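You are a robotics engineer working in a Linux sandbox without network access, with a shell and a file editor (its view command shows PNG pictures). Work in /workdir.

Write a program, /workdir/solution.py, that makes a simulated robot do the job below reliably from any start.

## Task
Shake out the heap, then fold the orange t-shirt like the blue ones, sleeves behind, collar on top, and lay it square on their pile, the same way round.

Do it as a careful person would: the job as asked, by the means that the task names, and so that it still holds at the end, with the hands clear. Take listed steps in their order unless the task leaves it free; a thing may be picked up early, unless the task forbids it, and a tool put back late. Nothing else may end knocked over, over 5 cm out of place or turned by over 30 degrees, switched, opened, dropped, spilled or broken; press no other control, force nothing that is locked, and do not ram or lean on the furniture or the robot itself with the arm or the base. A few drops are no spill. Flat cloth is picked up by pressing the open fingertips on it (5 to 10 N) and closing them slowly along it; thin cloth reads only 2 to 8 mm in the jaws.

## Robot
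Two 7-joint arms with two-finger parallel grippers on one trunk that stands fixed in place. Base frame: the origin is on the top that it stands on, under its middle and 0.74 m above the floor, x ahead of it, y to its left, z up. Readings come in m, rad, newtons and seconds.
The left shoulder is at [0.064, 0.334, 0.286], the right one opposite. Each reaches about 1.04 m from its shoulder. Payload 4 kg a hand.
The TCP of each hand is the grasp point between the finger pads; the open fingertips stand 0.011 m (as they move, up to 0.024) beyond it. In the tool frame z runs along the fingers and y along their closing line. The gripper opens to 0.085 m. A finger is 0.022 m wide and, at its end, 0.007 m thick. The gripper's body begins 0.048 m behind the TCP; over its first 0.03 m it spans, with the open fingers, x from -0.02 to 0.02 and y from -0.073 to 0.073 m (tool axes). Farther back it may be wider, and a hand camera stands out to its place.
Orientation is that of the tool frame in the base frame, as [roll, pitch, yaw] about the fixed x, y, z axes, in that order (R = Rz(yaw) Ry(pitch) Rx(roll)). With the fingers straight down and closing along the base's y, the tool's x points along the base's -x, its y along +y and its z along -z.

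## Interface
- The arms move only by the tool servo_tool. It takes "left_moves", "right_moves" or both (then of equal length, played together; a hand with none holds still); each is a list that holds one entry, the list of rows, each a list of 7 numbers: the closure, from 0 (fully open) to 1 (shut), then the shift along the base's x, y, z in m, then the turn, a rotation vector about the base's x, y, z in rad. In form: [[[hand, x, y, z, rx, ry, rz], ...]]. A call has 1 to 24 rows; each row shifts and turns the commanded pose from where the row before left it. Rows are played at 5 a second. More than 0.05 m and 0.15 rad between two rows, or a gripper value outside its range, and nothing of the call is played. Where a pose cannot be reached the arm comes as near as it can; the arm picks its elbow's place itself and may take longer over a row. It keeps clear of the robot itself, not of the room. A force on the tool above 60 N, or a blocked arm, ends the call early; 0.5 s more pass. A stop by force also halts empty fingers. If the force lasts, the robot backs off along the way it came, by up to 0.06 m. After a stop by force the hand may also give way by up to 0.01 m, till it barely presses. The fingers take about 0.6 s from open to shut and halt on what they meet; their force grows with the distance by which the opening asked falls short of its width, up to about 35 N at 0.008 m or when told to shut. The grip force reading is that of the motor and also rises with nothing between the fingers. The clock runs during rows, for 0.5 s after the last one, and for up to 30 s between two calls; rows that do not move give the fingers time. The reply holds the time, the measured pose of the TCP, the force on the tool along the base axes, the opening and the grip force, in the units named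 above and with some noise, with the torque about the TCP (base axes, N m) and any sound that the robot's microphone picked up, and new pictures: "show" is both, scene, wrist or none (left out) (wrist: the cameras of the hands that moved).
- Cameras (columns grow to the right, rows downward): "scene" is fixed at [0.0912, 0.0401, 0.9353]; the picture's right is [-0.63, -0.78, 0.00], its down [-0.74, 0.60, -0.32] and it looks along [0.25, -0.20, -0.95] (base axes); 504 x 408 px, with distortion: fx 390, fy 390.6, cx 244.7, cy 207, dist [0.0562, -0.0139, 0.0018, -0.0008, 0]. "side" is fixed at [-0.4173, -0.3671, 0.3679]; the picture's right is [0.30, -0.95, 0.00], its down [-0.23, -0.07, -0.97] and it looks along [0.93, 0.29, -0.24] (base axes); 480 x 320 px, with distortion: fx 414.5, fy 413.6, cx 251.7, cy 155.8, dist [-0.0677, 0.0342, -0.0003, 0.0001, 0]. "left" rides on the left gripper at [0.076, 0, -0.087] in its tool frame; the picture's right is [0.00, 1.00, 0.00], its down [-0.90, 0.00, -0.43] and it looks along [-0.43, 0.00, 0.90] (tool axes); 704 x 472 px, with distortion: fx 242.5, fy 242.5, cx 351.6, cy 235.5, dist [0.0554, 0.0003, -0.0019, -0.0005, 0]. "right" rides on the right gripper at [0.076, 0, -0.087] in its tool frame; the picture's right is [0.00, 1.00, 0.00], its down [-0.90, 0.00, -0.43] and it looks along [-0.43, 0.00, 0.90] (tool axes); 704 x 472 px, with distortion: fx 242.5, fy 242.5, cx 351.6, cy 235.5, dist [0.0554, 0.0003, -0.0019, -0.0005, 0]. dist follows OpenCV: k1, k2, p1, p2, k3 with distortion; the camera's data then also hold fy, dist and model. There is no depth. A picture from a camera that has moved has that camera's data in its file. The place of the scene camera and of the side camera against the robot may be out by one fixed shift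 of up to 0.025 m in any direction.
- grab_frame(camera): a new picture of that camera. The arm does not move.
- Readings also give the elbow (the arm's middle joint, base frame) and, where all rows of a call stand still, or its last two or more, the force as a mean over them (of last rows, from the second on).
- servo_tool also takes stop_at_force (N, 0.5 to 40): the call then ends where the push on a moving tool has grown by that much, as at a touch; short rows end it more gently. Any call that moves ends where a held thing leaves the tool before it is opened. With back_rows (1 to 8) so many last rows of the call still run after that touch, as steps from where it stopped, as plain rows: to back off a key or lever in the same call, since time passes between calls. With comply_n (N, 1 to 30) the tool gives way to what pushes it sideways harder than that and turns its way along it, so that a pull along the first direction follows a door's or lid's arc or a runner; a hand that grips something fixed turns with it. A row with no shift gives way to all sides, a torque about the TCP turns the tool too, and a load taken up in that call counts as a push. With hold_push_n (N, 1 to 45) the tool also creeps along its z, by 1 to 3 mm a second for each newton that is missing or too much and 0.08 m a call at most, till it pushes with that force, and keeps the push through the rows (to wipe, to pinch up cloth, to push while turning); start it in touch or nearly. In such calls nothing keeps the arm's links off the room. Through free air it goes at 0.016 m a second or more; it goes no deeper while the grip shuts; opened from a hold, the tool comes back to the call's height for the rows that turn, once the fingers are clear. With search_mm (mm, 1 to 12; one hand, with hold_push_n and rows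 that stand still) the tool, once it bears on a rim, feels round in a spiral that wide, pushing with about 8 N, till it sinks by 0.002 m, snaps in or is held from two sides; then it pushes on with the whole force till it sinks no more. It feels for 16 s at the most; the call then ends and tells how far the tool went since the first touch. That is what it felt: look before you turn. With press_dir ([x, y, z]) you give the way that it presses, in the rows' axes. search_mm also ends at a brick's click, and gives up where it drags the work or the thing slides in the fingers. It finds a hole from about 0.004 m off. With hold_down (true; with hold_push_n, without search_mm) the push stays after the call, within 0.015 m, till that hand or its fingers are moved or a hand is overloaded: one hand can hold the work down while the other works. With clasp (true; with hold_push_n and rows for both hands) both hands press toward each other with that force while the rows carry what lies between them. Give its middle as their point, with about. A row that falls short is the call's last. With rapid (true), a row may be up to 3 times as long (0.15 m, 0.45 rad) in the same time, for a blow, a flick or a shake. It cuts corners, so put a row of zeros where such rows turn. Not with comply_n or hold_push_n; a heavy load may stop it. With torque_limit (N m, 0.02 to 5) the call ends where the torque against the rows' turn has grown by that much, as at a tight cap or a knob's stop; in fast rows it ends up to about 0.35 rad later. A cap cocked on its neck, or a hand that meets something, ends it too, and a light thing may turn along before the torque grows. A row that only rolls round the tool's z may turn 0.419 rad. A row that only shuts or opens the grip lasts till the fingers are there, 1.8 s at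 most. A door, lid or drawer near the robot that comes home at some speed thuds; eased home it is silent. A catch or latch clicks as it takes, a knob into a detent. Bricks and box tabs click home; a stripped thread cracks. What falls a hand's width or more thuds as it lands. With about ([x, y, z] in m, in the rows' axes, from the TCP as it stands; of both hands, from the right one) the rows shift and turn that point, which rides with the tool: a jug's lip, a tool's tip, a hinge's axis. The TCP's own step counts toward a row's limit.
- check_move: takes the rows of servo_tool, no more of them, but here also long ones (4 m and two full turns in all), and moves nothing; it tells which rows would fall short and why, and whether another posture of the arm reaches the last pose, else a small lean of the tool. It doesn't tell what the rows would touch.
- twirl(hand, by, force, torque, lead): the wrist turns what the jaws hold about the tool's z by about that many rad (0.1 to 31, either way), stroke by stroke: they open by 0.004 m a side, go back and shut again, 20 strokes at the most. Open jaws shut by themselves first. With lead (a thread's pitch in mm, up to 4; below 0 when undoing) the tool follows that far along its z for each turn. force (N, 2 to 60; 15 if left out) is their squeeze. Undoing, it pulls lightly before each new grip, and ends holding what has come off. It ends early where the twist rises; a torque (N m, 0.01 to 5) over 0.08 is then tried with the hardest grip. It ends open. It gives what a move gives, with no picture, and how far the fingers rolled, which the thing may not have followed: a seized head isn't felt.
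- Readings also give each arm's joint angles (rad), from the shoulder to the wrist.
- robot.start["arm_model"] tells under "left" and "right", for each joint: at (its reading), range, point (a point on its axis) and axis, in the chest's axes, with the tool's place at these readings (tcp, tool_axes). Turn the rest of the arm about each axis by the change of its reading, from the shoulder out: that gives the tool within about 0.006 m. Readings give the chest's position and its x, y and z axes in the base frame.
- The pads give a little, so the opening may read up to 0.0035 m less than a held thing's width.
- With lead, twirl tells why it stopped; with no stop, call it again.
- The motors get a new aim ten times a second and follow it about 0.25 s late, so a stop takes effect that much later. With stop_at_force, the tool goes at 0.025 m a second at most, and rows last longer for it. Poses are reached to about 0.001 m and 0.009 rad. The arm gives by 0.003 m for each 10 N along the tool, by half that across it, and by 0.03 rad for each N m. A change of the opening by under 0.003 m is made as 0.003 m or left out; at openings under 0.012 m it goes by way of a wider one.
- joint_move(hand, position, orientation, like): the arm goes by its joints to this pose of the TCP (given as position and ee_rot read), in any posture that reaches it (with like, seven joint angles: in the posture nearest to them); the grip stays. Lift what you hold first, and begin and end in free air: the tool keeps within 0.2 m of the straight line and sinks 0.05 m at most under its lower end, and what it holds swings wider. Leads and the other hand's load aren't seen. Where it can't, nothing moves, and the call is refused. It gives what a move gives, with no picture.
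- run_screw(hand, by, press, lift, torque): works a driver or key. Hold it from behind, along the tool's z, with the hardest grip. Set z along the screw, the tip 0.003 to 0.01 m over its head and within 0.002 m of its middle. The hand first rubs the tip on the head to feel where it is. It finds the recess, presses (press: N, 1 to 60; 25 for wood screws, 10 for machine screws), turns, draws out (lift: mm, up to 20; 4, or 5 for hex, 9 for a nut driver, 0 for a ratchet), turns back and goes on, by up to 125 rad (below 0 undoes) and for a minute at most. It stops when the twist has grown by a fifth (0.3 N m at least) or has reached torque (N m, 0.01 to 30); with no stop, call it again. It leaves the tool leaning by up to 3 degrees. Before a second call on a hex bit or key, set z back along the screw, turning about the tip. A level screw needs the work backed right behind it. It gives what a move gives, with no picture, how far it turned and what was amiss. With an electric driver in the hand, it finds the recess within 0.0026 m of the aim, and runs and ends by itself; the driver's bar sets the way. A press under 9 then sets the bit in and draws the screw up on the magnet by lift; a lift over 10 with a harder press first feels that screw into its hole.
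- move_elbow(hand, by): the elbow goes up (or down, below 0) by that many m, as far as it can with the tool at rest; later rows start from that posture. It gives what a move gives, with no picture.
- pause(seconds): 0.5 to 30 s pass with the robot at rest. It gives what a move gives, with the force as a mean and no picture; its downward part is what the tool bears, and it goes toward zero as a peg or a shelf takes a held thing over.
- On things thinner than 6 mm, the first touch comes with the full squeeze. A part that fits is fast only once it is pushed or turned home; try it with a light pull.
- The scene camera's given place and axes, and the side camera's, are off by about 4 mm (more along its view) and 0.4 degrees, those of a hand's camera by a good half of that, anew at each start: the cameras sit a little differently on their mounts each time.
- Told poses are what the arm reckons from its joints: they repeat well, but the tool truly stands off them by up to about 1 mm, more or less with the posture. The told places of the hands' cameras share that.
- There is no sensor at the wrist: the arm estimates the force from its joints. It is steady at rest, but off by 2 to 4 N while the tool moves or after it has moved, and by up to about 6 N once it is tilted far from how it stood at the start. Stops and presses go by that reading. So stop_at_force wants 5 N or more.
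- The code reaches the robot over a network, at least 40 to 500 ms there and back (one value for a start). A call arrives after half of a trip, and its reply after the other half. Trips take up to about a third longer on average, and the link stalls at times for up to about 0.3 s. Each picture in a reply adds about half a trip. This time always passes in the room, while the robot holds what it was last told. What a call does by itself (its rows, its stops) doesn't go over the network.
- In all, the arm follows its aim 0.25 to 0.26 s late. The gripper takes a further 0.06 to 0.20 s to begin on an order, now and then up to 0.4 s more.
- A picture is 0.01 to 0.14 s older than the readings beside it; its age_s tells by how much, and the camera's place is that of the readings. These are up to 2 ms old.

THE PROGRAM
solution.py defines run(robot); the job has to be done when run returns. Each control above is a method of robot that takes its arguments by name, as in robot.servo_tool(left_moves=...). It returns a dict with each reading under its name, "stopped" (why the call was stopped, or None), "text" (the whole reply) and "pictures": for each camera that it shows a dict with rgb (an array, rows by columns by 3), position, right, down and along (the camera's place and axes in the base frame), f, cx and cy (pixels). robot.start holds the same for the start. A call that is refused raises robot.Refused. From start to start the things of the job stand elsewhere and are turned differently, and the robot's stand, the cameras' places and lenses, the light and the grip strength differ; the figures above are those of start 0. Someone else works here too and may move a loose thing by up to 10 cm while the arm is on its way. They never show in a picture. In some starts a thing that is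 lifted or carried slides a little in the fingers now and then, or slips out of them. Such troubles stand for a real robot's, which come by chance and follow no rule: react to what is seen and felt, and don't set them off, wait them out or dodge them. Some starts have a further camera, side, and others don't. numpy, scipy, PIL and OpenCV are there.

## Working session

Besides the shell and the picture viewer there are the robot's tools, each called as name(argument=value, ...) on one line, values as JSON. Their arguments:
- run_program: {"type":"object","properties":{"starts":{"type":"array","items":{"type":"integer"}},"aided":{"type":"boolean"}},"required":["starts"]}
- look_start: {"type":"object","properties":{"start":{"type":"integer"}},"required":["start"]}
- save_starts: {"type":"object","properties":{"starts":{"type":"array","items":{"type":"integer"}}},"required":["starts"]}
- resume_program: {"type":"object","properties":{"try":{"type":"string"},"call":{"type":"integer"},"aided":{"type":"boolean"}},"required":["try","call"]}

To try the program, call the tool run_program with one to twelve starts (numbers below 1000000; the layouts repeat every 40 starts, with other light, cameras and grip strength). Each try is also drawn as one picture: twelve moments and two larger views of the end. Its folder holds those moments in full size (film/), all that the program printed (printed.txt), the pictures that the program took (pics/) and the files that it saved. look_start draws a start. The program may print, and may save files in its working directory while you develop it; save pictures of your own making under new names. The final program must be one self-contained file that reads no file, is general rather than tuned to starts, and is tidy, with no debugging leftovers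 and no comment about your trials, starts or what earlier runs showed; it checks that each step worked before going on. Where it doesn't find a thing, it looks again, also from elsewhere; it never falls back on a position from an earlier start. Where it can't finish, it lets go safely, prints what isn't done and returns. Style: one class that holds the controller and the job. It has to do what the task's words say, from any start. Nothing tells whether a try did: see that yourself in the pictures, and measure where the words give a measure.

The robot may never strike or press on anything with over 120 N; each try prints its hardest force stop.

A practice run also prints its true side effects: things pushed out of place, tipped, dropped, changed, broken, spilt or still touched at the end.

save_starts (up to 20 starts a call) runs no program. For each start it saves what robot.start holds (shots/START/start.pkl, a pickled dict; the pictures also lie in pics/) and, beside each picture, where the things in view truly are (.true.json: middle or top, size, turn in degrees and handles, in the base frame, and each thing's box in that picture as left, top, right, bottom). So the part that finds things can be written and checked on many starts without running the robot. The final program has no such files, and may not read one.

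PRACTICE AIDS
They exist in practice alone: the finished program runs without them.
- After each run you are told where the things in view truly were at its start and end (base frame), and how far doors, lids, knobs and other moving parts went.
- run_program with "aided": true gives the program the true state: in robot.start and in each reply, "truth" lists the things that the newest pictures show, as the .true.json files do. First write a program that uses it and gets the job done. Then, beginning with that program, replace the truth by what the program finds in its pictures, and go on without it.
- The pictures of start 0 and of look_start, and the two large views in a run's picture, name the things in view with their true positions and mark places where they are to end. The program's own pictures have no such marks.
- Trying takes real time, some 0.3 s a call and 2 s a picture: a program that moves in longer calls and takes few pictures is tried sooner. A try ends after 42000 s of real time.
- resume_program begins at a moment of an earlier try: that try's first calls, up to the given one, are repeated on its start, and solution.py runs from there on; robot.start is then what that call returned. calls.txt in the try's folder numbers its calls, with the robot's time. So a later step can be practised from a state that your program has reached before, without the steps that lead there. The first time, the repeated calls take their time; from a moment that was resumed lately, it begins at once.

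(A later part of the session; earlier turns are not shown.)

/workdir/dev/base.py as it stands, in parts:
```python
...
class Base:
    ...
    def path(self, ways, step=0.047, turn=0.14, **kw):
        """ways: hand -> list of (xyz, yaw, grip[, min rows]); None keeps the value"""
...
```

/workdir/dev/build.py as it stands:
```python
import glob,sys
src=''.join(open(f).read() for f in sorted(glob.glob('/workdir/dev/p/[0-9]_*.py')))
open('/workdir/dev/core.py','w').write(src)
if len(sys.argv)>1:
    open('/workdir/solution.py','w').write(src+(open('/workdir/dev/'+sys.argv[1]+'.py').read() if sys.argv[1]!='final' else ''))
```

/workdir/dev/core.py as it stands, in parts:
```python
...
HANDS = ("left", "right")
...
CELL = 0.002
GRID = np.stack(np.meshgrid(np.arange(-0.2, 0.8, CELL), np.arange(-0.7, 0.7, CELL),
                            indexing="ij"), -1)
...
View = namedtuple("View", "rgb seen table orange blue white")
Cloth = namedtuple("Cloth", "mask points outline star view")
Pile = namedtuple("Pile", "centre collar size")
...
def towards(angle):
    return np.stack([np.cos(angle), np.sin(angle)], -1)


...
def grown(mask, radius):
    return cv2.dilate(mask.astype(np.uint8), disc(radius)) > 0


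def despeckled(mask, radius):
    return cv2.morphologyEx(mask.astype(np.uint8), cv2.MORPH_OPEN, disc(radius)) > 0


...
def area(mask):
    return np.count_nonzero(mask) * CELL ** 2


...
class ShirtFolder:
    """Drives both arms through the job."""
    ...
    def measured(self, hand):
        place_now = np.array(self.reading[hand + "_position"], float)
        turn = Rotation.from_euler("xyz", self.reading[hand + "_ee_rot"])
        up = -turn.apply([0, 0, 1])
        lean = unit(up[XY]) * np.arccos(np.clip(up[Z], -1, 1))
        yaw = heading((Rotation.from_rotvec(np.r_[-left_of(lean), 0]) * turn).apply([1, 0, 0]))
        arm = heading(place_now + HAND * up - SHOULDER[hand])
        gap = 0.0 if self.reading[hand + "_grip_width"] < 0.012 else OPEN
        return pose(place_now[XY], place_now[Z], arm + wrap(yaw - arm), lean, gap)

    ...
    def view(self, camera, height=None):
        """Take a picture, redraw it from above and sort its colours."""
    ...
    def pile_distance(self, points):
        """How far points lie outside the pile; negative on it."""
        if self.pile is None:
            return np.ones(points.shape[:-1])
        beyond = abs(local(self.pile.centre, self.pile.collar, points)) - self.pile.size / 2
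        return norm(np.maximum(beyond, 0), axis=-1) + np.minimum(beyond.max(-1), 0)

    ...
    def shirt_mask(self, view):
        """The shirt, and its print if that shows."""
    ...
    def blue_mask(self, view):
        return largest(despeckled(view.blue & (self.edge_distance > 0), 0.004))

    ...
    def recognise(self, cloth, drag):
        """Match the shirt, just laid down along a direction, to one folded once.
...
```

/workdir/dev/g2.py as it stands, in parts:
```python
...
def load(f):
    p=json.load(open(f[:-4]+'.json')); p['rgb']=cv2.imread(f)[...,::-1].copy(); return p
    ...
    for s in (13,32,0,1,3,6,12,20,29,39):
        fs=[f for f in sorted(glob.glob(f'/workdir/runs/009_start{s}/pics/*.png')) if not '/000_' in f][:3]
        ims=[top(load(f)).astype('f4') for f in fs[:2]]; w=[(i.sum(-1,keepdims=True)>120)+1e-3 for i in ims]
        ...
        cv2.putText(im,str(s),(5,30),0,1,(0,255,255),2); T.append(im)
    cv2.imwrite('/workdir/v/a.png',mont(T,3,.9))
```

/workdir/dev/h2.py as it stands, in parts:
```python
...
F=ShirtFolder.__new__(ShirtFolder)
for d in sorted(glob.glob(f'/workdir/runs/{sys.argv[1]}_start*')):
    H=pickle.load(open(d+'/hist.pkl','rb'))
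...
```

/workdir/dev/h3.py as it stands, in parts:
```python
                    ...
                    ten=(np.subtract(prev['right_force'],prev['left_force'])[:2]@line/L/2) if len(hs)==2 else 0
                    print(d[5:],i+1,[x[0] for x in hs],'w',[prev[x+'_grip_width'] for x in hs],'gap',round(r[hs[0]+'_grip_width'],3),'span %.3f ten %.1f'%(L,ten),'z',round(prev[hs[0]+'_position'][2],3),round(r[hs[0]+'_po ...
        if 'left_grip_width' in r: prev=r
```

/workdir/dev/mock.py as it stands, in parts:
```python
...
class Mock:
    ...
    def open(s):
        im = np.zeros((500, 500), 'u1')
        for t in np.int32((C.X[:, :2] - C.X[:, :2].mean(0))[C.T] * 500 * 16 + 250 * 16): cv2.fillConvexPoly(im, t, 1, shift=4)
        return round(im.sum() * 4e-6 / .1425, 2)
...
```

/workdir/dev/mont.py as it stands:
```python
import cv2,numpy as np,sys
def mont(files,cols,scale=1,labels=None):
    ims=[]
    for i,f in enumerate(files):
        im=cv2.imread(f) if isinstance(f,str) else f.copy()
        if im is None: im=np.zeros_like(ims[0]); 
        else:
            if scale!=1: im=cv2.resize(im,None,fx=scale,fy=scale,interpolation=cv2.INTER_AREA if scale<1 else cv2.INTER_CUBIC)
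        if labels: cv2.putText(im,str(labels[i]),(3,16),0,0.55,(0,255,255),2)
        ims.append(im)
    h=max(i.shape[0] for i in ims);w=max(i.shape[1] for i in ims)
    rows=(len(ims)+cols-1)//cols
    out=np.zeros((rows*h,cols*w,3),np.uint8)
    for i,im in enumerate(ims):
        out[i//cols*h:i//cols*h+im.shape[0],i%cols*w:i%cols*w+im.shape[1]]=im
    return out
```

```bash
cd /workdir; cat > dev/ds.py <<'E'
"""Replay of saved pictures through the present code."""
import sys,glob,re,pickle,json,os; sys.path.insert(0,'/workdir/dev')
from core import *; from mont import mont; from g2 import load, proj
class R:
    def grab_frame(s,camera): return {'pictures':{camera:s.pic}}
_r=R(); _r.start=pickle.load(open('/workdir/shots/32/start.pkl','rb')); F=ShirtFolder(_r)
def px(p): i=(np.asarray(p)-GRID[0,0])/CELL; return (int(699-i[1]),int(499-i[0]))
def frames(d):
    H=pickle.load(open(d+'/hist.pkl','rb')); fs=[f for f in sorted(glob.glob(d+'/pics/*.png')) if '/000_' not in f]
    G=[(i+1,kw['camera'],r) for i,(k,kw,r) in enumerate(H) if k=='grab_frame']
    log=open(d+'/log.txt').read(); looks={int(m[1]):m[2] for m in re.finditer(r'#(\d+)\] looked (\w+)',log)}
    m=re.search(r'pile \[ ?(\S+) +(\S+) *\] (\S+) \[(\S+) +(\S+) *\]',log); v=[float(x) for x in m.groups()]
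    F.pile=Pile(np.array(v[:2]),towards(np.radians(v[2])),np.array(v[3:])); F.edge_distance=np.load(d+'/edge.npy').astype(float); F.tint={}
    out=[]
    for (n,c,r),f in zip(G,fs):
        assert c in f,(c,f)
        out.append(dict(n=n,cam=c,r=r,f=f,tag=looks.get(n),truth=next((t for t in r.get('truth') or [] if 'orange' in t['name']),None),all=r.get('truth')))
    for e in out[:3]: see(e,0.)
    return out
def see(e,height=None):
    _r.pic=load(e['f']); F.reading=e['r']; F.at={h:F.measured(h) for h in HANDS}; return F.view(e['cam'],height)
def cloth(v):
    mask,star=F.shirt_mask(v); return Cloth(mask,GRID[mask],GRID[mask&~ndimage.binary_erosion(mask)],star,v)
E
cat > dev/v2.py <<'E'
from ds import *
T=[]
for s in (0,1,2,3,6,12,13,20,29,39):
    E=frames(f'/workdir/runs/009_start{s}'); c=None; k=0
    for a,b in zip(E[4:],E[5:]):
        if a['tag']: c=cloth(see(a)); continue
        if c is None or a['r'][a['cam']+'_position'][2]>.2: continue
        v=see(a); p=np.array(a['r'][a['cam']+'_position'][:2])
        near=v.seen&c.view.seen&(norm(GRID-p,axis=-1)<.07)
        missing=near&~grown(~c.mask,.014)&v.table; extra=near&~grown(c.mask,.04)&v.orange&(F.edge_distance>.01)
        d=F.pile_distance(GRID); p1=F.blue_mask(v)&(d>.045); p2=despeckled(v.table&(d<-.012),.004)
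        if area(missing|extra)>.0006 or area(p1)>.001 or area(p2)>.001:
            k+=1
            if k in (1,4):
                im=v.rgb[::-1,::-1,::-1].copy()
                for m,col in((missing,(0,0,255)),(extra,(255,0,255)),(p1,(0,255,255)),(p2,(255,255,0))): im[m[::-1,::-1]]=im[m[::-1,::-1]]//2+np.uint8(col)//2
                for q in c.outline: im[px(q)[::-1]]=255
                im[abs(d[::-1,::-1])<.001]=0
                cv2.putText(im,f"{s} #{a['n']} {area(missing)*1e4:.0f} {area(extra)*1e4:.0f} {area(p1)*1e4:.0f} {area(p2)*1e4:.0f}",(105,80),0,.8,(0,255,255),2); T.append(im[50:450,100:600])
        if k>=4: break
cv2.imwrite('/workdir/v/a.png',mont(T,4,.9))
E
cd dev; python3 build.py >/dev/null; OMP_NUM_THREADS=1 python3 v2.py
```

```text
Traceback (most recent call last):
  File "/workdir/dev/v2.py", line 4, in <module>
    E=frames(f'/workdir/runs/009_start{s}'); c=None; k=0
  File "/workdir/dev/ds.py", line 18, in frames
    for e in out[:3]: see(e,0.)
                      ~~~^^^^^^
  File "/workdir/dev/ds.py", line 21, in see
    _r.pic=load(e['f']); F.reading=e['r']; F.at={h:F.measured(h) for h in HANDS}; return F.view(e['cam'],height)
                                                   ~~~~~~~~~~^^^
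  File "/workdir/dev/core.py", line 311, in measured
    place_now = np.array(self.reading[hand + "_position"], float)
                         ~~~~~~~~~~~~^^^^^^^^^^^^^^^^^^^^
KeyError: 'left_position'
```

View /workdir/v/a.png

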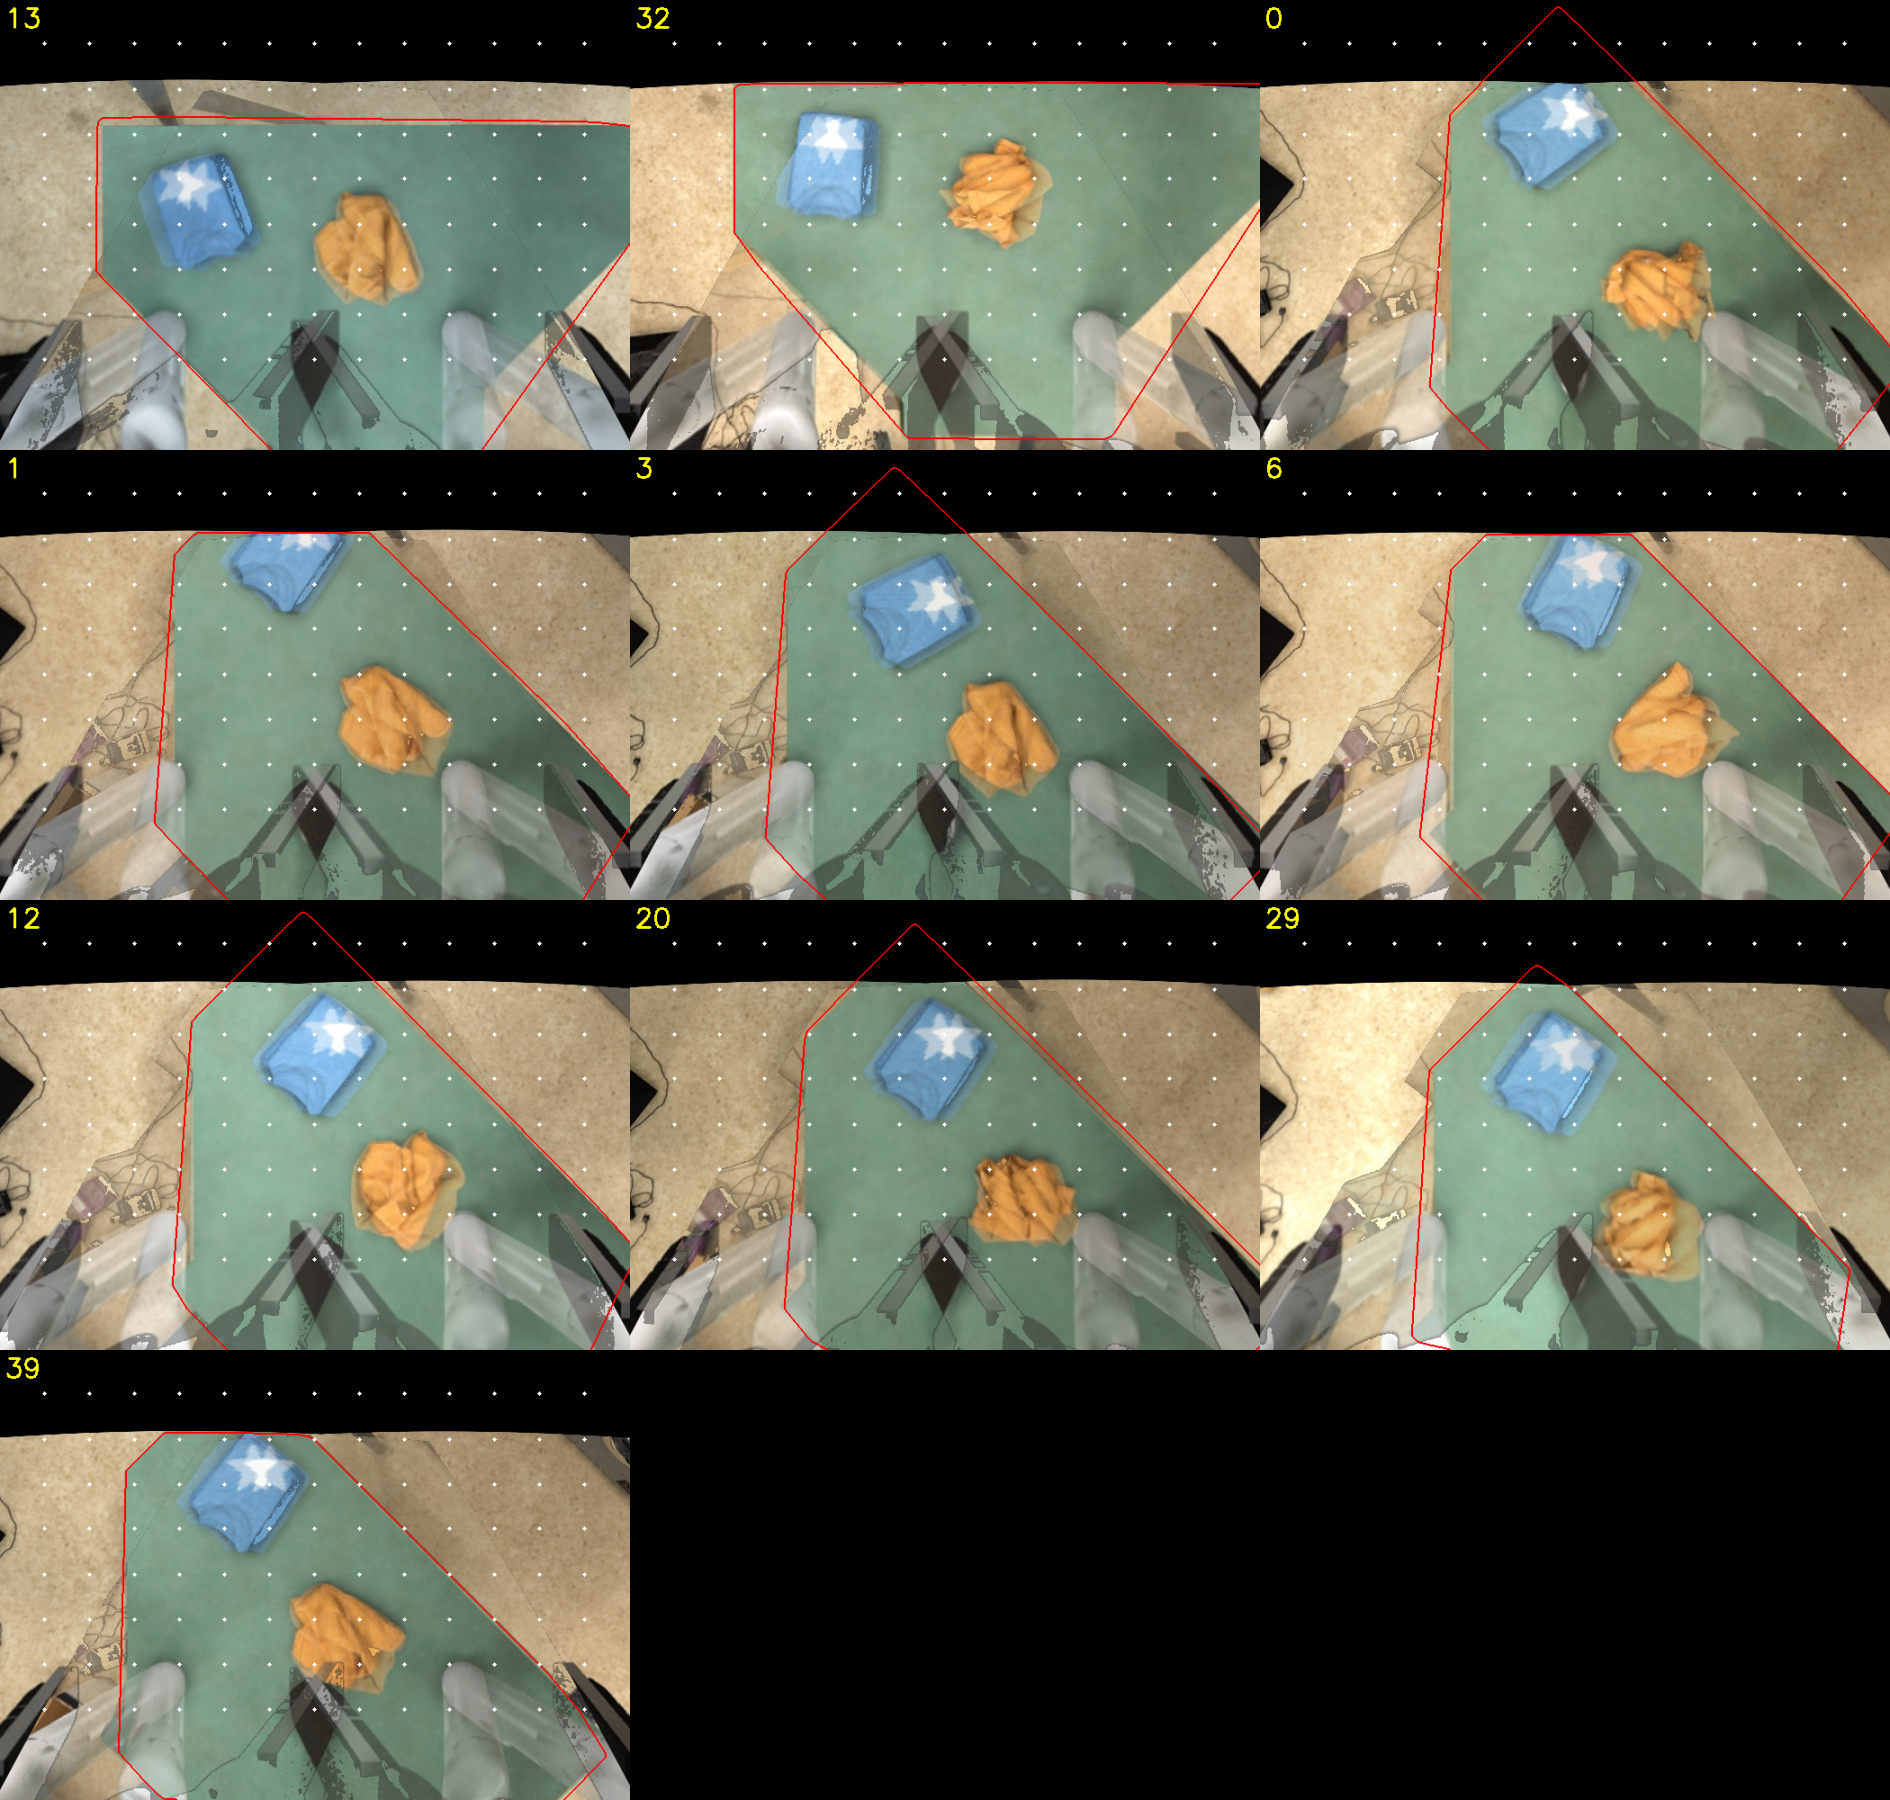

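```bash
cd /workdir/dev; python3 - <<'E'
s=open('ds.py').read()
s=s.replace("G=[(i+1,kw['camera'],r) for i,(k,kw,r) in enumerate(H) if k=='grab_frame']","G=[]; last={}\n    for i,(k,kw,r) in enumerate(H):\n        last={**last,**r}\n        if k=='grab_frame': G.append((i+1,kw['camera'],last))")
open('ds.py','w').write(s)
E
OMP_NUM_THREADS=1 python3 v2.py && echo done
```

```text
done
```

View /workdir/v/a.png

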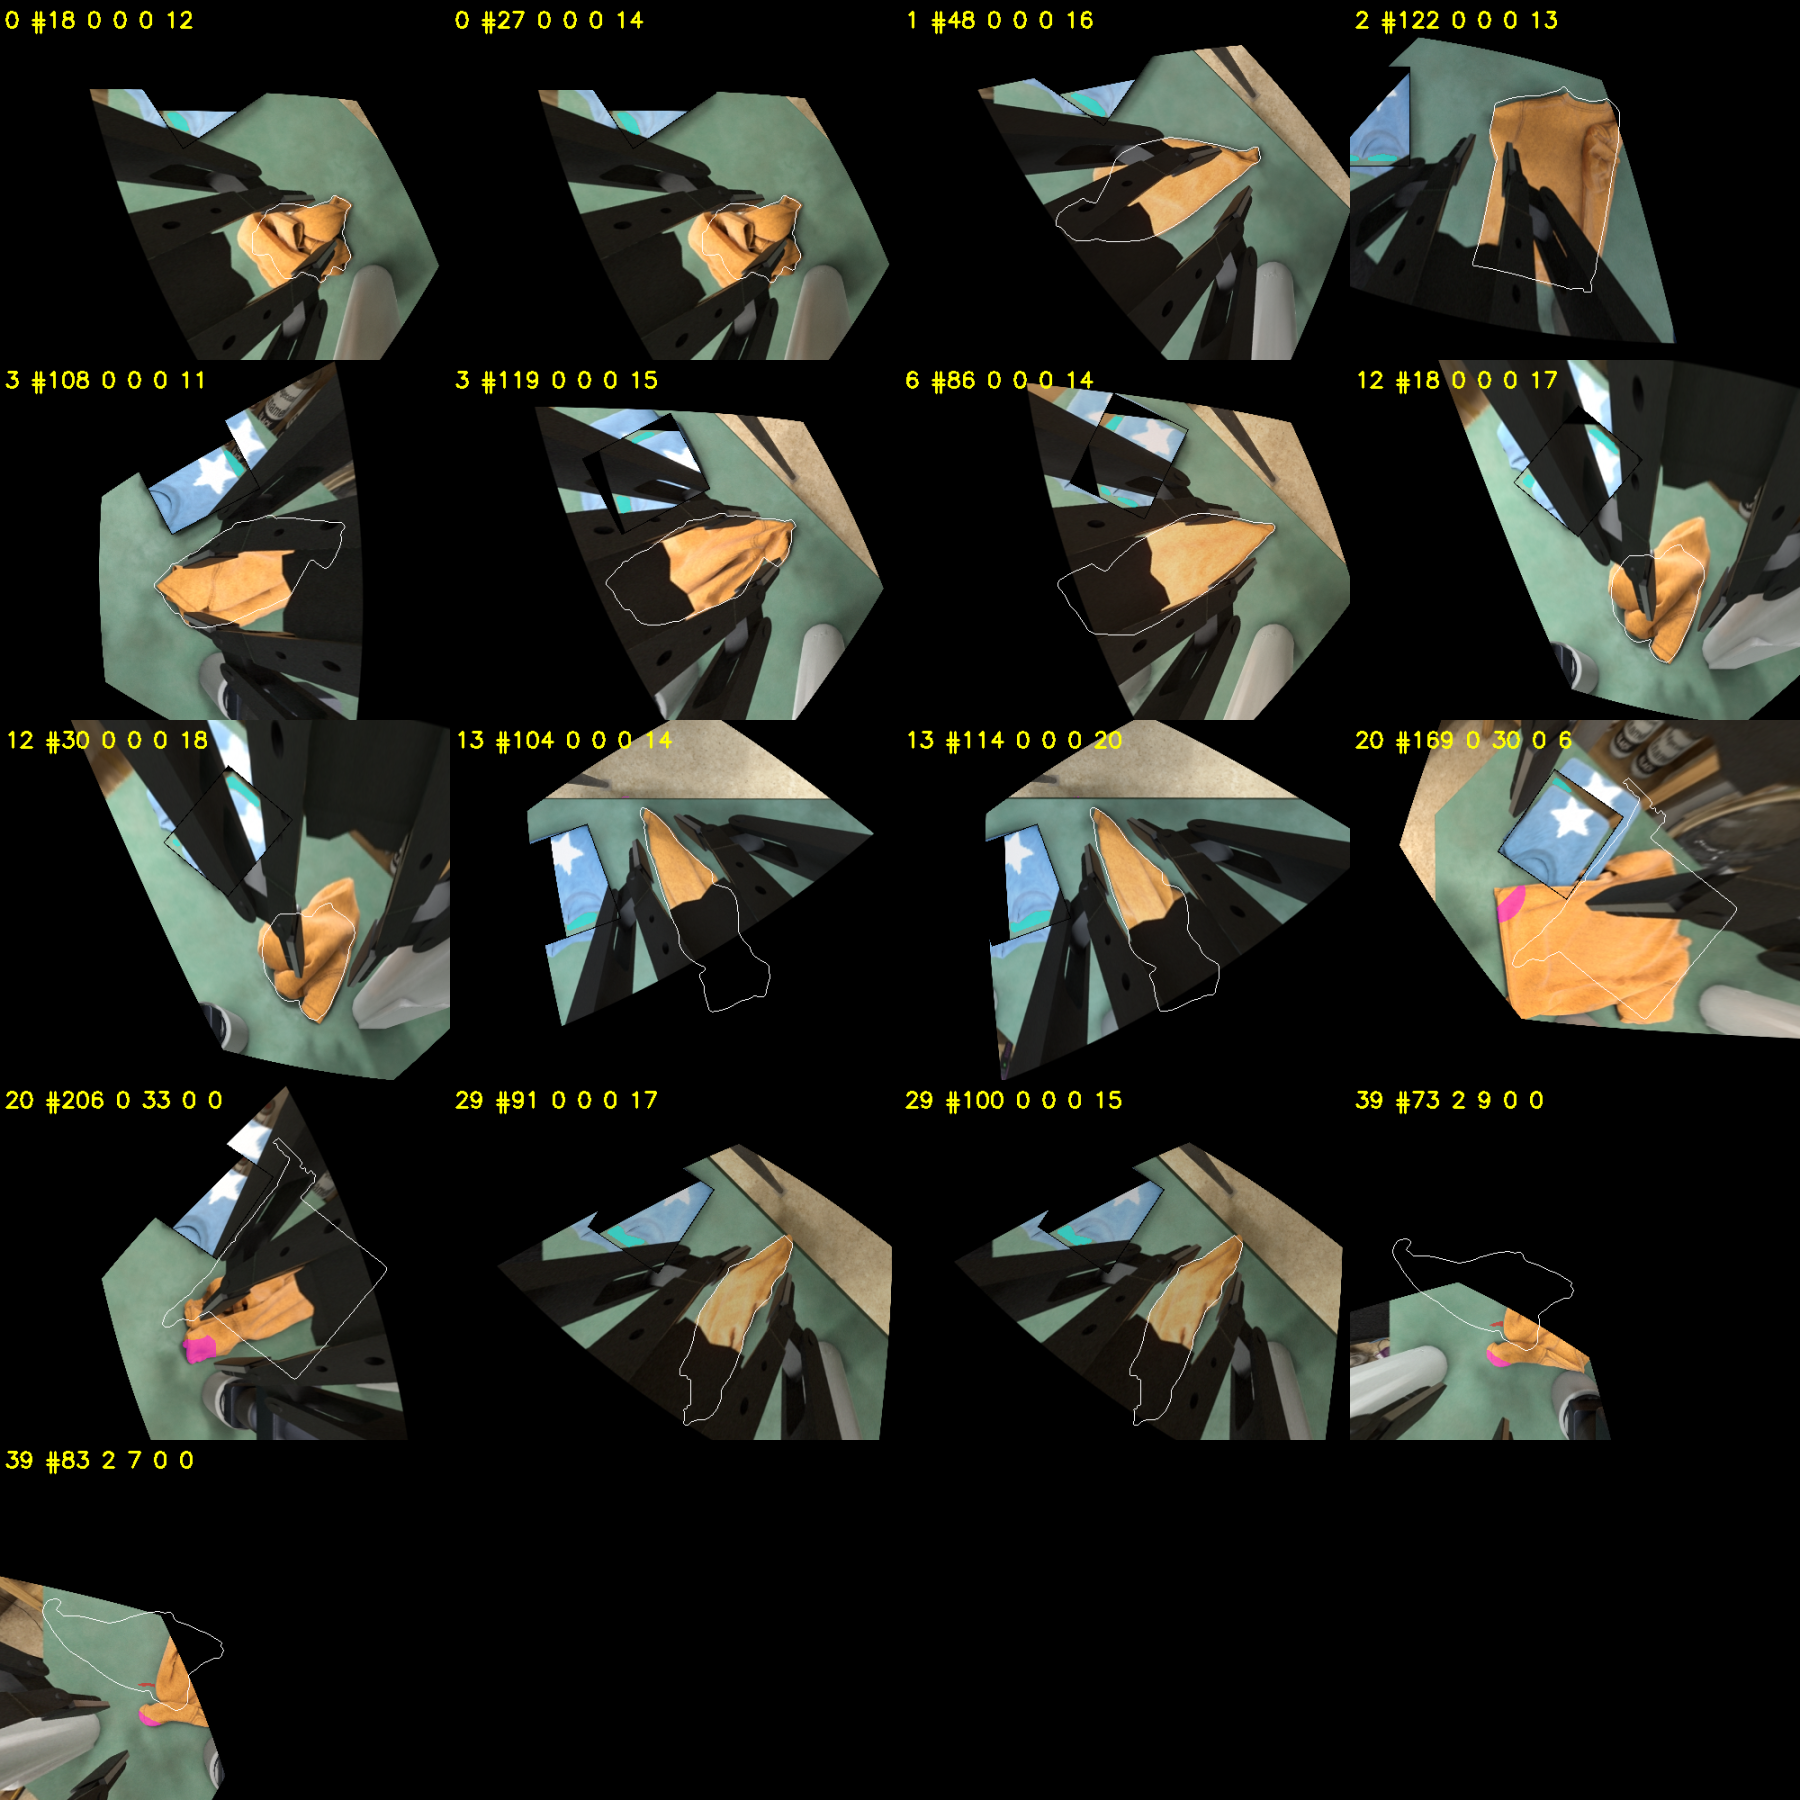

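```bash
cd /workdir/dev; cat > v3.py <<'E'
from ds import *
T=[];D=[]
for d in sorted(glob.glob(f'/workdir/runs/{sys.argv[1]}_start*')):
    s=d.split('start')[1]; E=frames(d); log=open(d+'/log.txt').read()
    for e in E:
        if e['tag'] not in('diam','sleeves','flat','swap'): continue
        pre=log[:log.index(f"#{e['n']}] looked")]; m=re.findall(r"\(\[(\S+), (\S+)\], (-?\d+), (-?\d)\)",pre)[-1]; drag=towards(np.radians(int(m[2])))
        v=see(e); c=cloth(v)
        D.append(dict(s=s,n=e['n'],tag=e['tag'],drag=drag,mask=c.mask,star=c.star,rgb=v.rgb,seen=v.seen,truth=e['truth'],pile=F.pile,edge=F.edge_distance.astype('f2')))
pickle.dump(D,open(f'/workdir/dev/looks{sys.argv[1]}.pkl','wb'))
E
cat > v4.py <<'E'
from ds import *
T=[]
for run in sys.argv[1:]:
  for e in pickle.load(open(f'/workdir/dev/looks{run}.pkl','rb')):
    mask=e['mask']; c=Cloth(mask,GRID[mask],GRID[mask&~ndimage.binary_erosion(mask)],e['star'],View(e['rgb'],e['seen'],*[None]*4)); F.pile=e['pile']; F.edge_distance=e['edge'].astype(float)
    sh=F.recognise(c,e['drag']); o=e['rgb'][::-1,::-1,::-1].copy()
    for p in c.outline: o[px(p)[::-1]]=255
    for k,col in ((sh.corners,(0,0,255)),(sh.cuffs,(255,0,0))):
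        for i,p in enumerate(k):
            if p is not None: cv2.circle(o,px(p),8,col,1+i)
    t=e['truth']
    if t:
        for i,q in enumerate(t['own_corners']): cv2.putText(o,'ABCD'[i],tuple(np.add(px(q[:2]),(-4,4))),0,.45,(0,0,0),1)
        cv2.putText(o,'n',tuple(np.add(px(t['neck'][:2]),(-4,4))),0,.45,(0,0,0),1)
    m=np.clip(px(c.points.mean(0)),160,(540,340)); o=o[m[1]-160:m[1]+160,m[0]-160:m[0]+160].copy()
    cv2.arrowedLine(o,(290,290),tuple(np.int32((290,290)-25*e['drag'][::-1])),(255,255,255),1)
    cv2.putText(o,f"{e['s']} {e['tag']} m{sh.match:.2f} {sh.face_up} a{area(mask):.3f}",(3,16),0,.55,(0,255,255),2); T.append(o)
cv2.imwrite('/workdir/v/a.png',mont(T,7,.88))
E
OMP_NUM_THREADS=1 python3 v3.py 009 && OMP_NUM_THREADS=1 python3 v4.py 009 && echo ok
```

```text
ok
```

View /workdir/v/a.png

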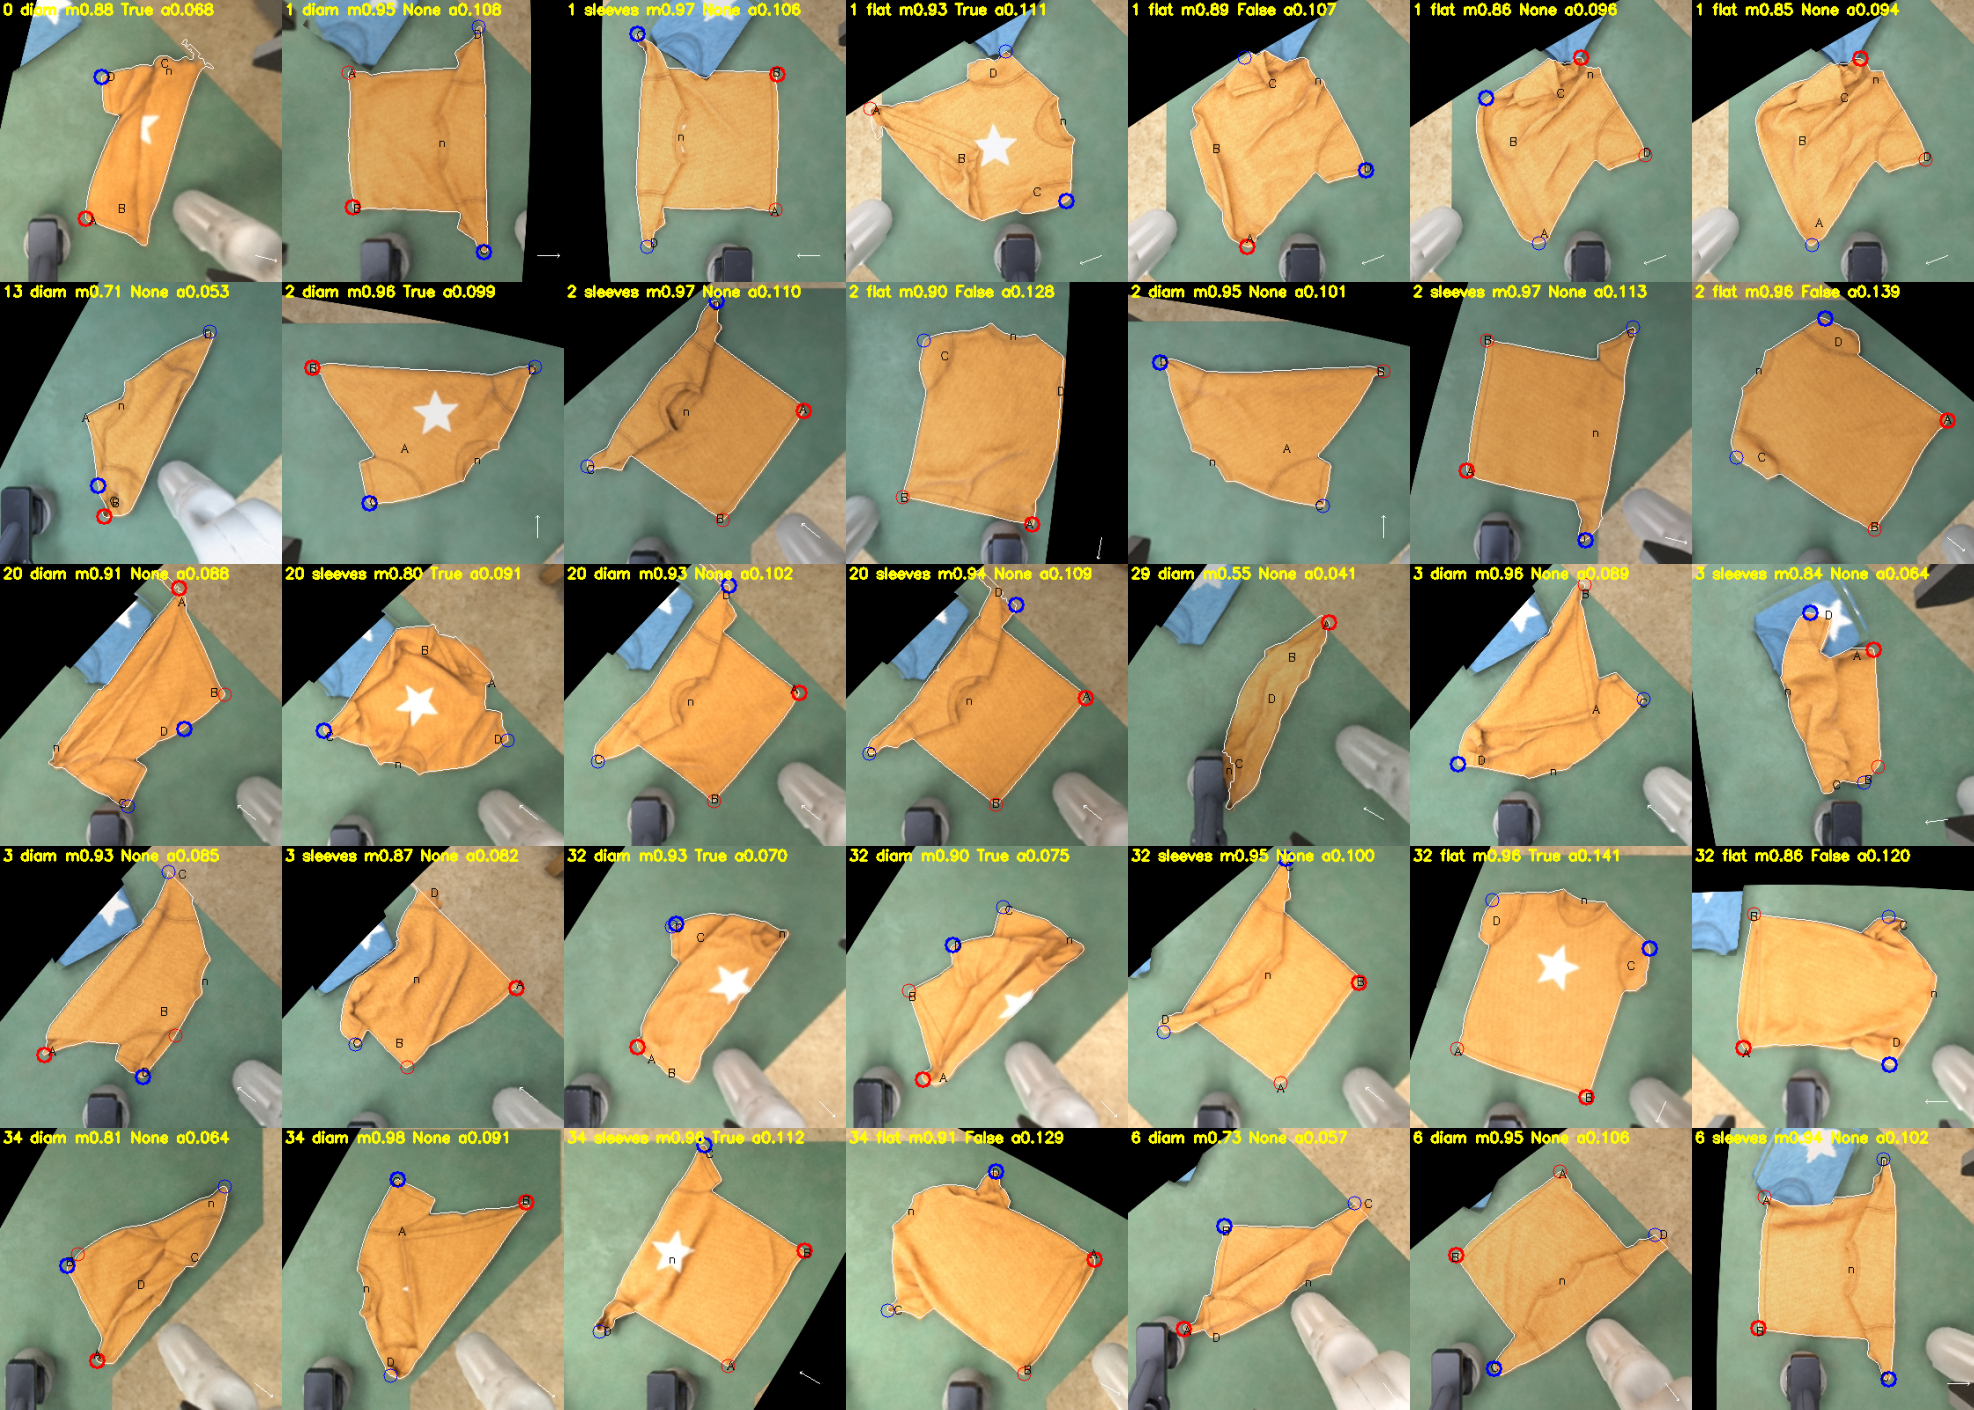

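```bash
cd /workdir; grep -l "UL" runs/008_*/log.txt | head; for d in runs/008_*; do echo $d $(head -3 $d/log.txt | cut -c1-100 | tr '\n' ' '); done; grep -n "def UL" -A32 dev/e4.py | cut -c1-220
```

```text
runs/008_start112/log.txt
runs/008_start192/log.txt
runs/008_start352/log.txt
runs/008_start432/log.txt
runs/008_start512/log.txt
runs/008_start112 variant HO.b posture left [-0.52 0.09 0. 1.69 0. 1.36 0.52] [-0.44, 0.087, 0.089, 1.695, -0.007, 1.361, posture right [-0.52 0.09 0. 1.69 0. 1.36 0.52] [-0.592, 0.093, -0.082, 1.688, 0.009, 1.36
runs/008_start152 variant HO.side posture left [-0.52 0.09 0. 1.69 0. 1.36 0.52] [-0.456, 0.086, 0.068, 1.695, -0.005, 1.36, posture right [-0.52 0.09 0. 1.69 0. 1.36 0.52] [-0.483, 0.087, 0.037, 1.695, 0.0, 1.36, 0
runs/008_start192 variant HO.d posture left [-0.52 0.09 0. 1.69 0. 1.36 0.52] [-0.443, 0.086, 0.086, 1.695, -0.007, 1.361 posture right [-0.52 0.09 0. 1.69 0. 1.36 0.52] [-0.4, 0.087, 0.131, 1.695, -0.01, 1.361,
runs/008_start232 variant CO.a posture left [-0.52 0.09 0. 1.69 0. 1.36 0.52] [-0.457, 0.087, 0.066, 1.693, -0.003, 1.361 posture right [-0.52 0.09 0. 1.69 0. 1.36 0.52] [-0.44, 0.087, 0.091, 1.693, -0.01, 1.361,
runs/008_start272 variant CO.drag posture left [-0.52 0.09 0. 1.69 0. 1.36 0.52] [-0.435, 0.086, 0.096, 1.696, -0.012, 1.36, posture right [-0.52 0.09 0. 1.69 0. 1.36 0.52] [-0.504, 0.089, 0.014, 1.691, 0.0, 1.363,
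runs/008_start312 variant CO.carry posture left [-0.52 0.09 0. 1.69 0. 1.36 0.52] [-0.482, 0.087, 0.042, 1.693, -0.003, 1.363 posture right [-0.52 0.09 0. 1.69 0. 1.36 0.52] [-0.403, 0.084, 0.129, 1.696, -0.012, 1.35
runs/008_start352 variant UL.a posture left [-0.52 0.09 0. 1.69 0. 1.36 0.52] [-0.476, 0.087, 0.051, 1.693, -0.005, 1.361 posture right [-0.52 0.09 0. 1.69 0. 1.36 0.52] [-0.501, 0.084, 0.017, 1.696, 0.0, 1.356,
runs/008_start392 variant FU.a posture left [-0.52 0.09 0. 1.69 0. 1.36 0.52] [-0.466, 0.086, 0.056, 1.693, -0.002, 1.36, posture right [-0.52 0.09 0. 1.69 0. 1.36 0.52] [-0.4, 0.086, 0.134, 1.696, -0.014, 1.36,
runs/008_start432 variant CO.fold posture left [-0.52 0.09 0. 1.69 0. 1.36 0.52] [-0.443, 0.089, 0.086, 1.689, -0.007, 1.367 posture right [-0.52 0.09 0. 1.69 0. 1.36 0.52] [-0.443, 0.086, 0.086, 1.695, -0.009, 1.36
runs/008_start472 variant HO.c posture left [-0.52 0.09 0. 1.69 0. 1.36 0.52] [-0.464, 0.087, 0.063, 1.693, -0.007, 1.363 posture right [-0.52 0.09 0. 1.69 0. 1.36 0.52] [-0.511, 0.091, 0.009, 1.691, 0.0, 1.361,
runs/008_start512 variant UL.low posture left [-0.52 0.09 0. 1.69 0. 1.36 0.52] [-0.415, 0.087, 0.117, 1.693, -0.012, 1.365 posture right [-0.52 0.09 0. 1.69 0. 1.36 0.52] [-0.503, 0.089, 0.017, 1.693, 0.002, 1.36,
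runs/008_start72 variant HO.a posture left [-0.52 0.09 0. 1.69 0. 1.36 0.52] [-0.504, 0.089, 0.016, 1.693, 0.0, 1.361, 0 posture right [-0.52 0.09 0. 1.69 0. 1.36 0.52] [-0.415, 0.087, 0.12, 1.695, -0.016, 1.361
```

```bash
cd /workdir; grep -n "UL" dev/e4.py | cut -c1-260; sed -n '/def ul/,/^    def /p' dev/e4.py | cut -c1-240 | head -40; tail -22 runs/008_start512/log.txt | cut -c1-330; ls runs/008_start512 runs/008_start352 | tr '\n' ' '; cat dev/sh2.py
```

```text
2:VAR = {0.0146: "HO.a", 0.0446: "HO.b", 0.0848: "HO.side", 0.0787: "HO.d", 0.0587: "CO.a", 0.0934: "CO.drag", 0.0644: "CO.carry", 0.0559: "UL.a", 0.0234: "FU.a", 0.0221: "CO.fold", 0.0568: "HO.c", 0.0168: "UL.low"}
165:            par = {"HO.a": (.04, .026, .7, .4, 1), "HO.b": (.04, .006, .7, .0, 0), "HO.c": (.03, .026, .9, .4, 1), "HO.d": (.035, .02, .7, 0, 1), "CO.a": (.04, .01, .6, .3, 0), "UL.a": (.03, .02, .8, .3, 1), "HO.side": (.04, .032, .8, .3, 1)}.get(v, (.036,
166:            for s in (1, -1): Q = self.side(Q, s, {"HO.b": .1, "HO.d": .1, "UL.a": .1}.get(v, .094), *par)
186:        if v.startswith("UL"):
191:            way = ((.12, .44), (0, .34), (-.11, .24), (-.09, .21), (0, .16), (.05, .11), (.07, .088)) if v == "UL.a" else ((.13, .44), (0, .33), (-.13, .23), (-.09, .17), (0, .11), (.07, .09))
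   truth {'own_corners': [[0.169, -0.123, 0.015], [0.194, 0.054, 0.02], [0.506, 0.017, 0.0], [0.458, -0.157, 0.019]], 'neck': [0.584, -0.142, 0.002], 'lies_open': 0.71, 'top_z': 0.029}
   truth {'own_corners': [[0.168, -0.125, 0.015], [0.18, -0.008, 0.035], [0.494, -0.093, 0.027], [0.458, -0.157, 0.019]], 'neck': [0.584, -0.142, 0.002], 'lies_open': 0.55, 'top_z': 0.035}
[128.2 / 2504s] side l [0.4835, -0.126, 0.0364] F[-0.3, 0.3, 1.6] w0.0024 r [0.1995, -0.0178, 0.0393] F[-0.7, 0.3, -0.1] w0.0024
   truth {'own_corners': [[0.168, -0.125, 0.015], [0.174, -0.025, 0.017], [0.501, -0.086, 0.028], [0.457, -0.163, 0.02]], 'neck': [0.583, -0.142, 0.002], 'lies_open': 0.55, 'top_z': 0.031}
[136.4 / 2625s] looked side l [0.3603, 0.4993, 0.3305] F[1.2, 0.4, 0.7] w0.0847 r [0.4472, -0.1172, 0.4185] F[-0.6, -0.8, -0.7] w0.0853
posture left [-0.51  0.09  0.    1.69  0.    1.36  0.51] [-0.398, 0.084, 0.131, 1.695, -0.01, 1.363, 0.532] 138.9
  extent [-0.1   -0.022] [0.099 0.421]
strip 0.4260936268952064 [array([-0.096,  0.099]), array([-0.099,  0.099]), array([-0.097,  0.097]), array([-0.096,  0.096]), array([-0.094,  0.096])]
ends {'left': array([-0.064,  0.39 ]), 'right': array([0.065, 0.376])}
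[145.8 / 2752s] pinched w0.05 still 1 l [0.5738, -0.0863, 0.0288] F[1.8, -1.4, 4.9] w0.0027 r [0.5348, -0.2154, 0.0294] F[1.0, 0.2, 5.4] w0.0041
   truth {'own_corners': [[0.168, -0.126, 0.015], [0.175, -0.025, 0.017], [0.503, -0.085, 0.028], [0.461, -0.159, 0.02]], 'neck': [0.575, -0.145, 0.005], 'lies_open': 0.54, 'top_z': 0.031}
   truth {'own_corners': [[0.251, -0.139, 0.054], [0.264, -0.071, 0.034], [0.249, -0.008, 0.307], [0.229, -0.138, 0.352]], 'neck': [0.302, -0.106, 0.431], 'lies_open': 0.09, 'top_z': 0.462}
[150.2 / 2966s] lift l [0.285, -0.0323, 0.4764] F[-0.1, 1.2, 1.0] w0.002 r [0.2595, -0.157, 0.4766] F[-0.2, -1.6, -1.2] w0.0027
   truth {'own_corners': [[0.281, 0.211, 0.057], [0.276, 0.293, 0.038], [0.27, 0.356, 0.314], [0.256, 0.192, 0.357]], 'neck': [0.325, 0.251, 0.442], 'lies_open': 0.09, 'top_z': 0.468}
[154.1 / 3060s] over l [0.3046, 0.3263, 0.4809] F[1.3, -0.3, 1.7] w0.002 r [0.2908, 0.1852, 0.4812] F[-1.4, -0.9, -1.9] w0.0027
   truth {'own_corners': [[0.259, 0.205, 0.006], [0.268, 0.299, 0.002], [0.482, 0.333, 0.09], [0.498, 0.192, 0.116]], 'neck': [0.58, 0.224, 0.184], 'lies_open': 0.41, 'top_z': 0.215}
[158.0 / 3170s] mid l [0.5637, 0.2981, 0.2314] F[-0.2, 0.3, -0.1] w0.002 r [0.5476, 0.1589, 0.2301] F[-1.3, 0.2, -2.4] w0.0027
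   truth {'own_corners': [[0.259, 0.205, 0.006], [0.268, 0.299, 0.002], [0.469, 0.333, 0.05], [0.441, 0.211, 0.056]], 'neck': [0.364, 0.255, 0.075], 'lies_open': 0.31, 'top_z': 0.093}
[161.5 / 3308s] down l [0.3649, 0.3193, 0.0882] F[1.3, 0.0, 1.9] w0.002 r [0.3513, 0.1785, 0.0888] F[-0.7, 1.2, 0.4] w0.0027
   truth {'own_corners': [[0.259, 0.205, 0.006], [0.268, 0.299, 0.002], [0.467, 0.333, 0.052], [0.444, 0.213, 0.052]], 'neck': [0.352, 0.257, 0.047], 'lies_open': 0.32, 'top_z': 0.082}
[169.5 / 3407s] looked end l [0.4499, 0.2427, 0.4196] F[-1.0, 1.1, 0.7] w0.0853 r [0.3605, -0.4982, 0.3309] F[0.4, -0.6, -1.7] w0.0853
posture left [ 0.22  0.21  0.    1.26  0.    1.67 -0.22] [0.25, 0.206, 0.044, 1.265, -0.007, 1.667, -0.206] 176.2
runs/008_start352: calls.txt film film.png hist.pkl log.txt m01_heap.png m02_rope.png m03_shang.png m04_diam.png m05_shang.png m06_sleeves.png m07_shang.png m08_sleeves.png m09_shang.png m10_sleeves.png m11_shang.png m12_sleeves.png m13_pl.png m14_pr.png m15_sside.png m16_side.png pics printed.txt solution.py  runs/008_start512: calls.txt film film.png hist.pkl log.txt m01_heap.png m02_rope.png m03_shang.png m04_diam.png m05_shang.png m06_sleeves.png m07_shang.png m08_flat.png m09_pl.png m10_pr.png m11_sside.png m12_side.png m13_pr.png m14_pl.png m15_sside.png m16_side.png m17_pl.png m18_pr.png m19_slift.png m20_sover.png m21_smid.png m22_sdown.png m23_end.png pics printed.txt solution.py """sh2.py run regex out starts scale cols: all pictures of tries, cropped round the shirt"""
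import sys,glob,re; sys.path.insert(0,'/workdir/dev')
from mont import *
run,pat,out=sys.argv[1:4]; S=sys.argv[4].split(',') if sys.argv[4]!='all' else sorted([d.split('start')[1] for d in glob.glob(f'/workdir/runs/{run}_start*')],key=int)
sc=float(sys.argv[5]); cols=int(sys.argv[6]); wrap=len(sys.argv)>7; N=290; tiles=[]
for s in S:
    r=[]
    for f in sorted(glob.glob(f'/workdir/runs/{run}_start{s}/m*.png'),key=lambda f:int(re.search(r'/m(\d+)',f)[1])):
        if not re.search(pat,f.split('/')[-1]): continue
        im=cv2.imread(f); a=im.astype(int); m=((a[...,2]>1.7*a[...,0])&(a[...,2]>110)).astype('u1'); m=cv2.morphologyEx(m,cv2.MORPH_OPEN,np.ones((5,5)))
        n,l,st,c=cv2.connectedComponentsWithStats(m); k=1+np.argmax(st[1:,4]) if n>1 else 0; x,y=st[k,:2]+st[k,2:4]//2
        im=cv2.copyMakeBorder(im,N,N,N,N,0)[y+N//2:y+N//2+N,x+N//2:x+N//2+N].copy()
        cv2.putText(im,s+' '+f.split('/')[-1][1:-4],(3,20),0,.7,(0,255,255),2); r.append(im)
    tiles+=r if wrap else r+[np.zeros((N,N,3),'u1')]*(-len(r)%cols)
cv2.imwrite(f'/workdir/v/{out}.png',mont(tiles,cols,sc))
```

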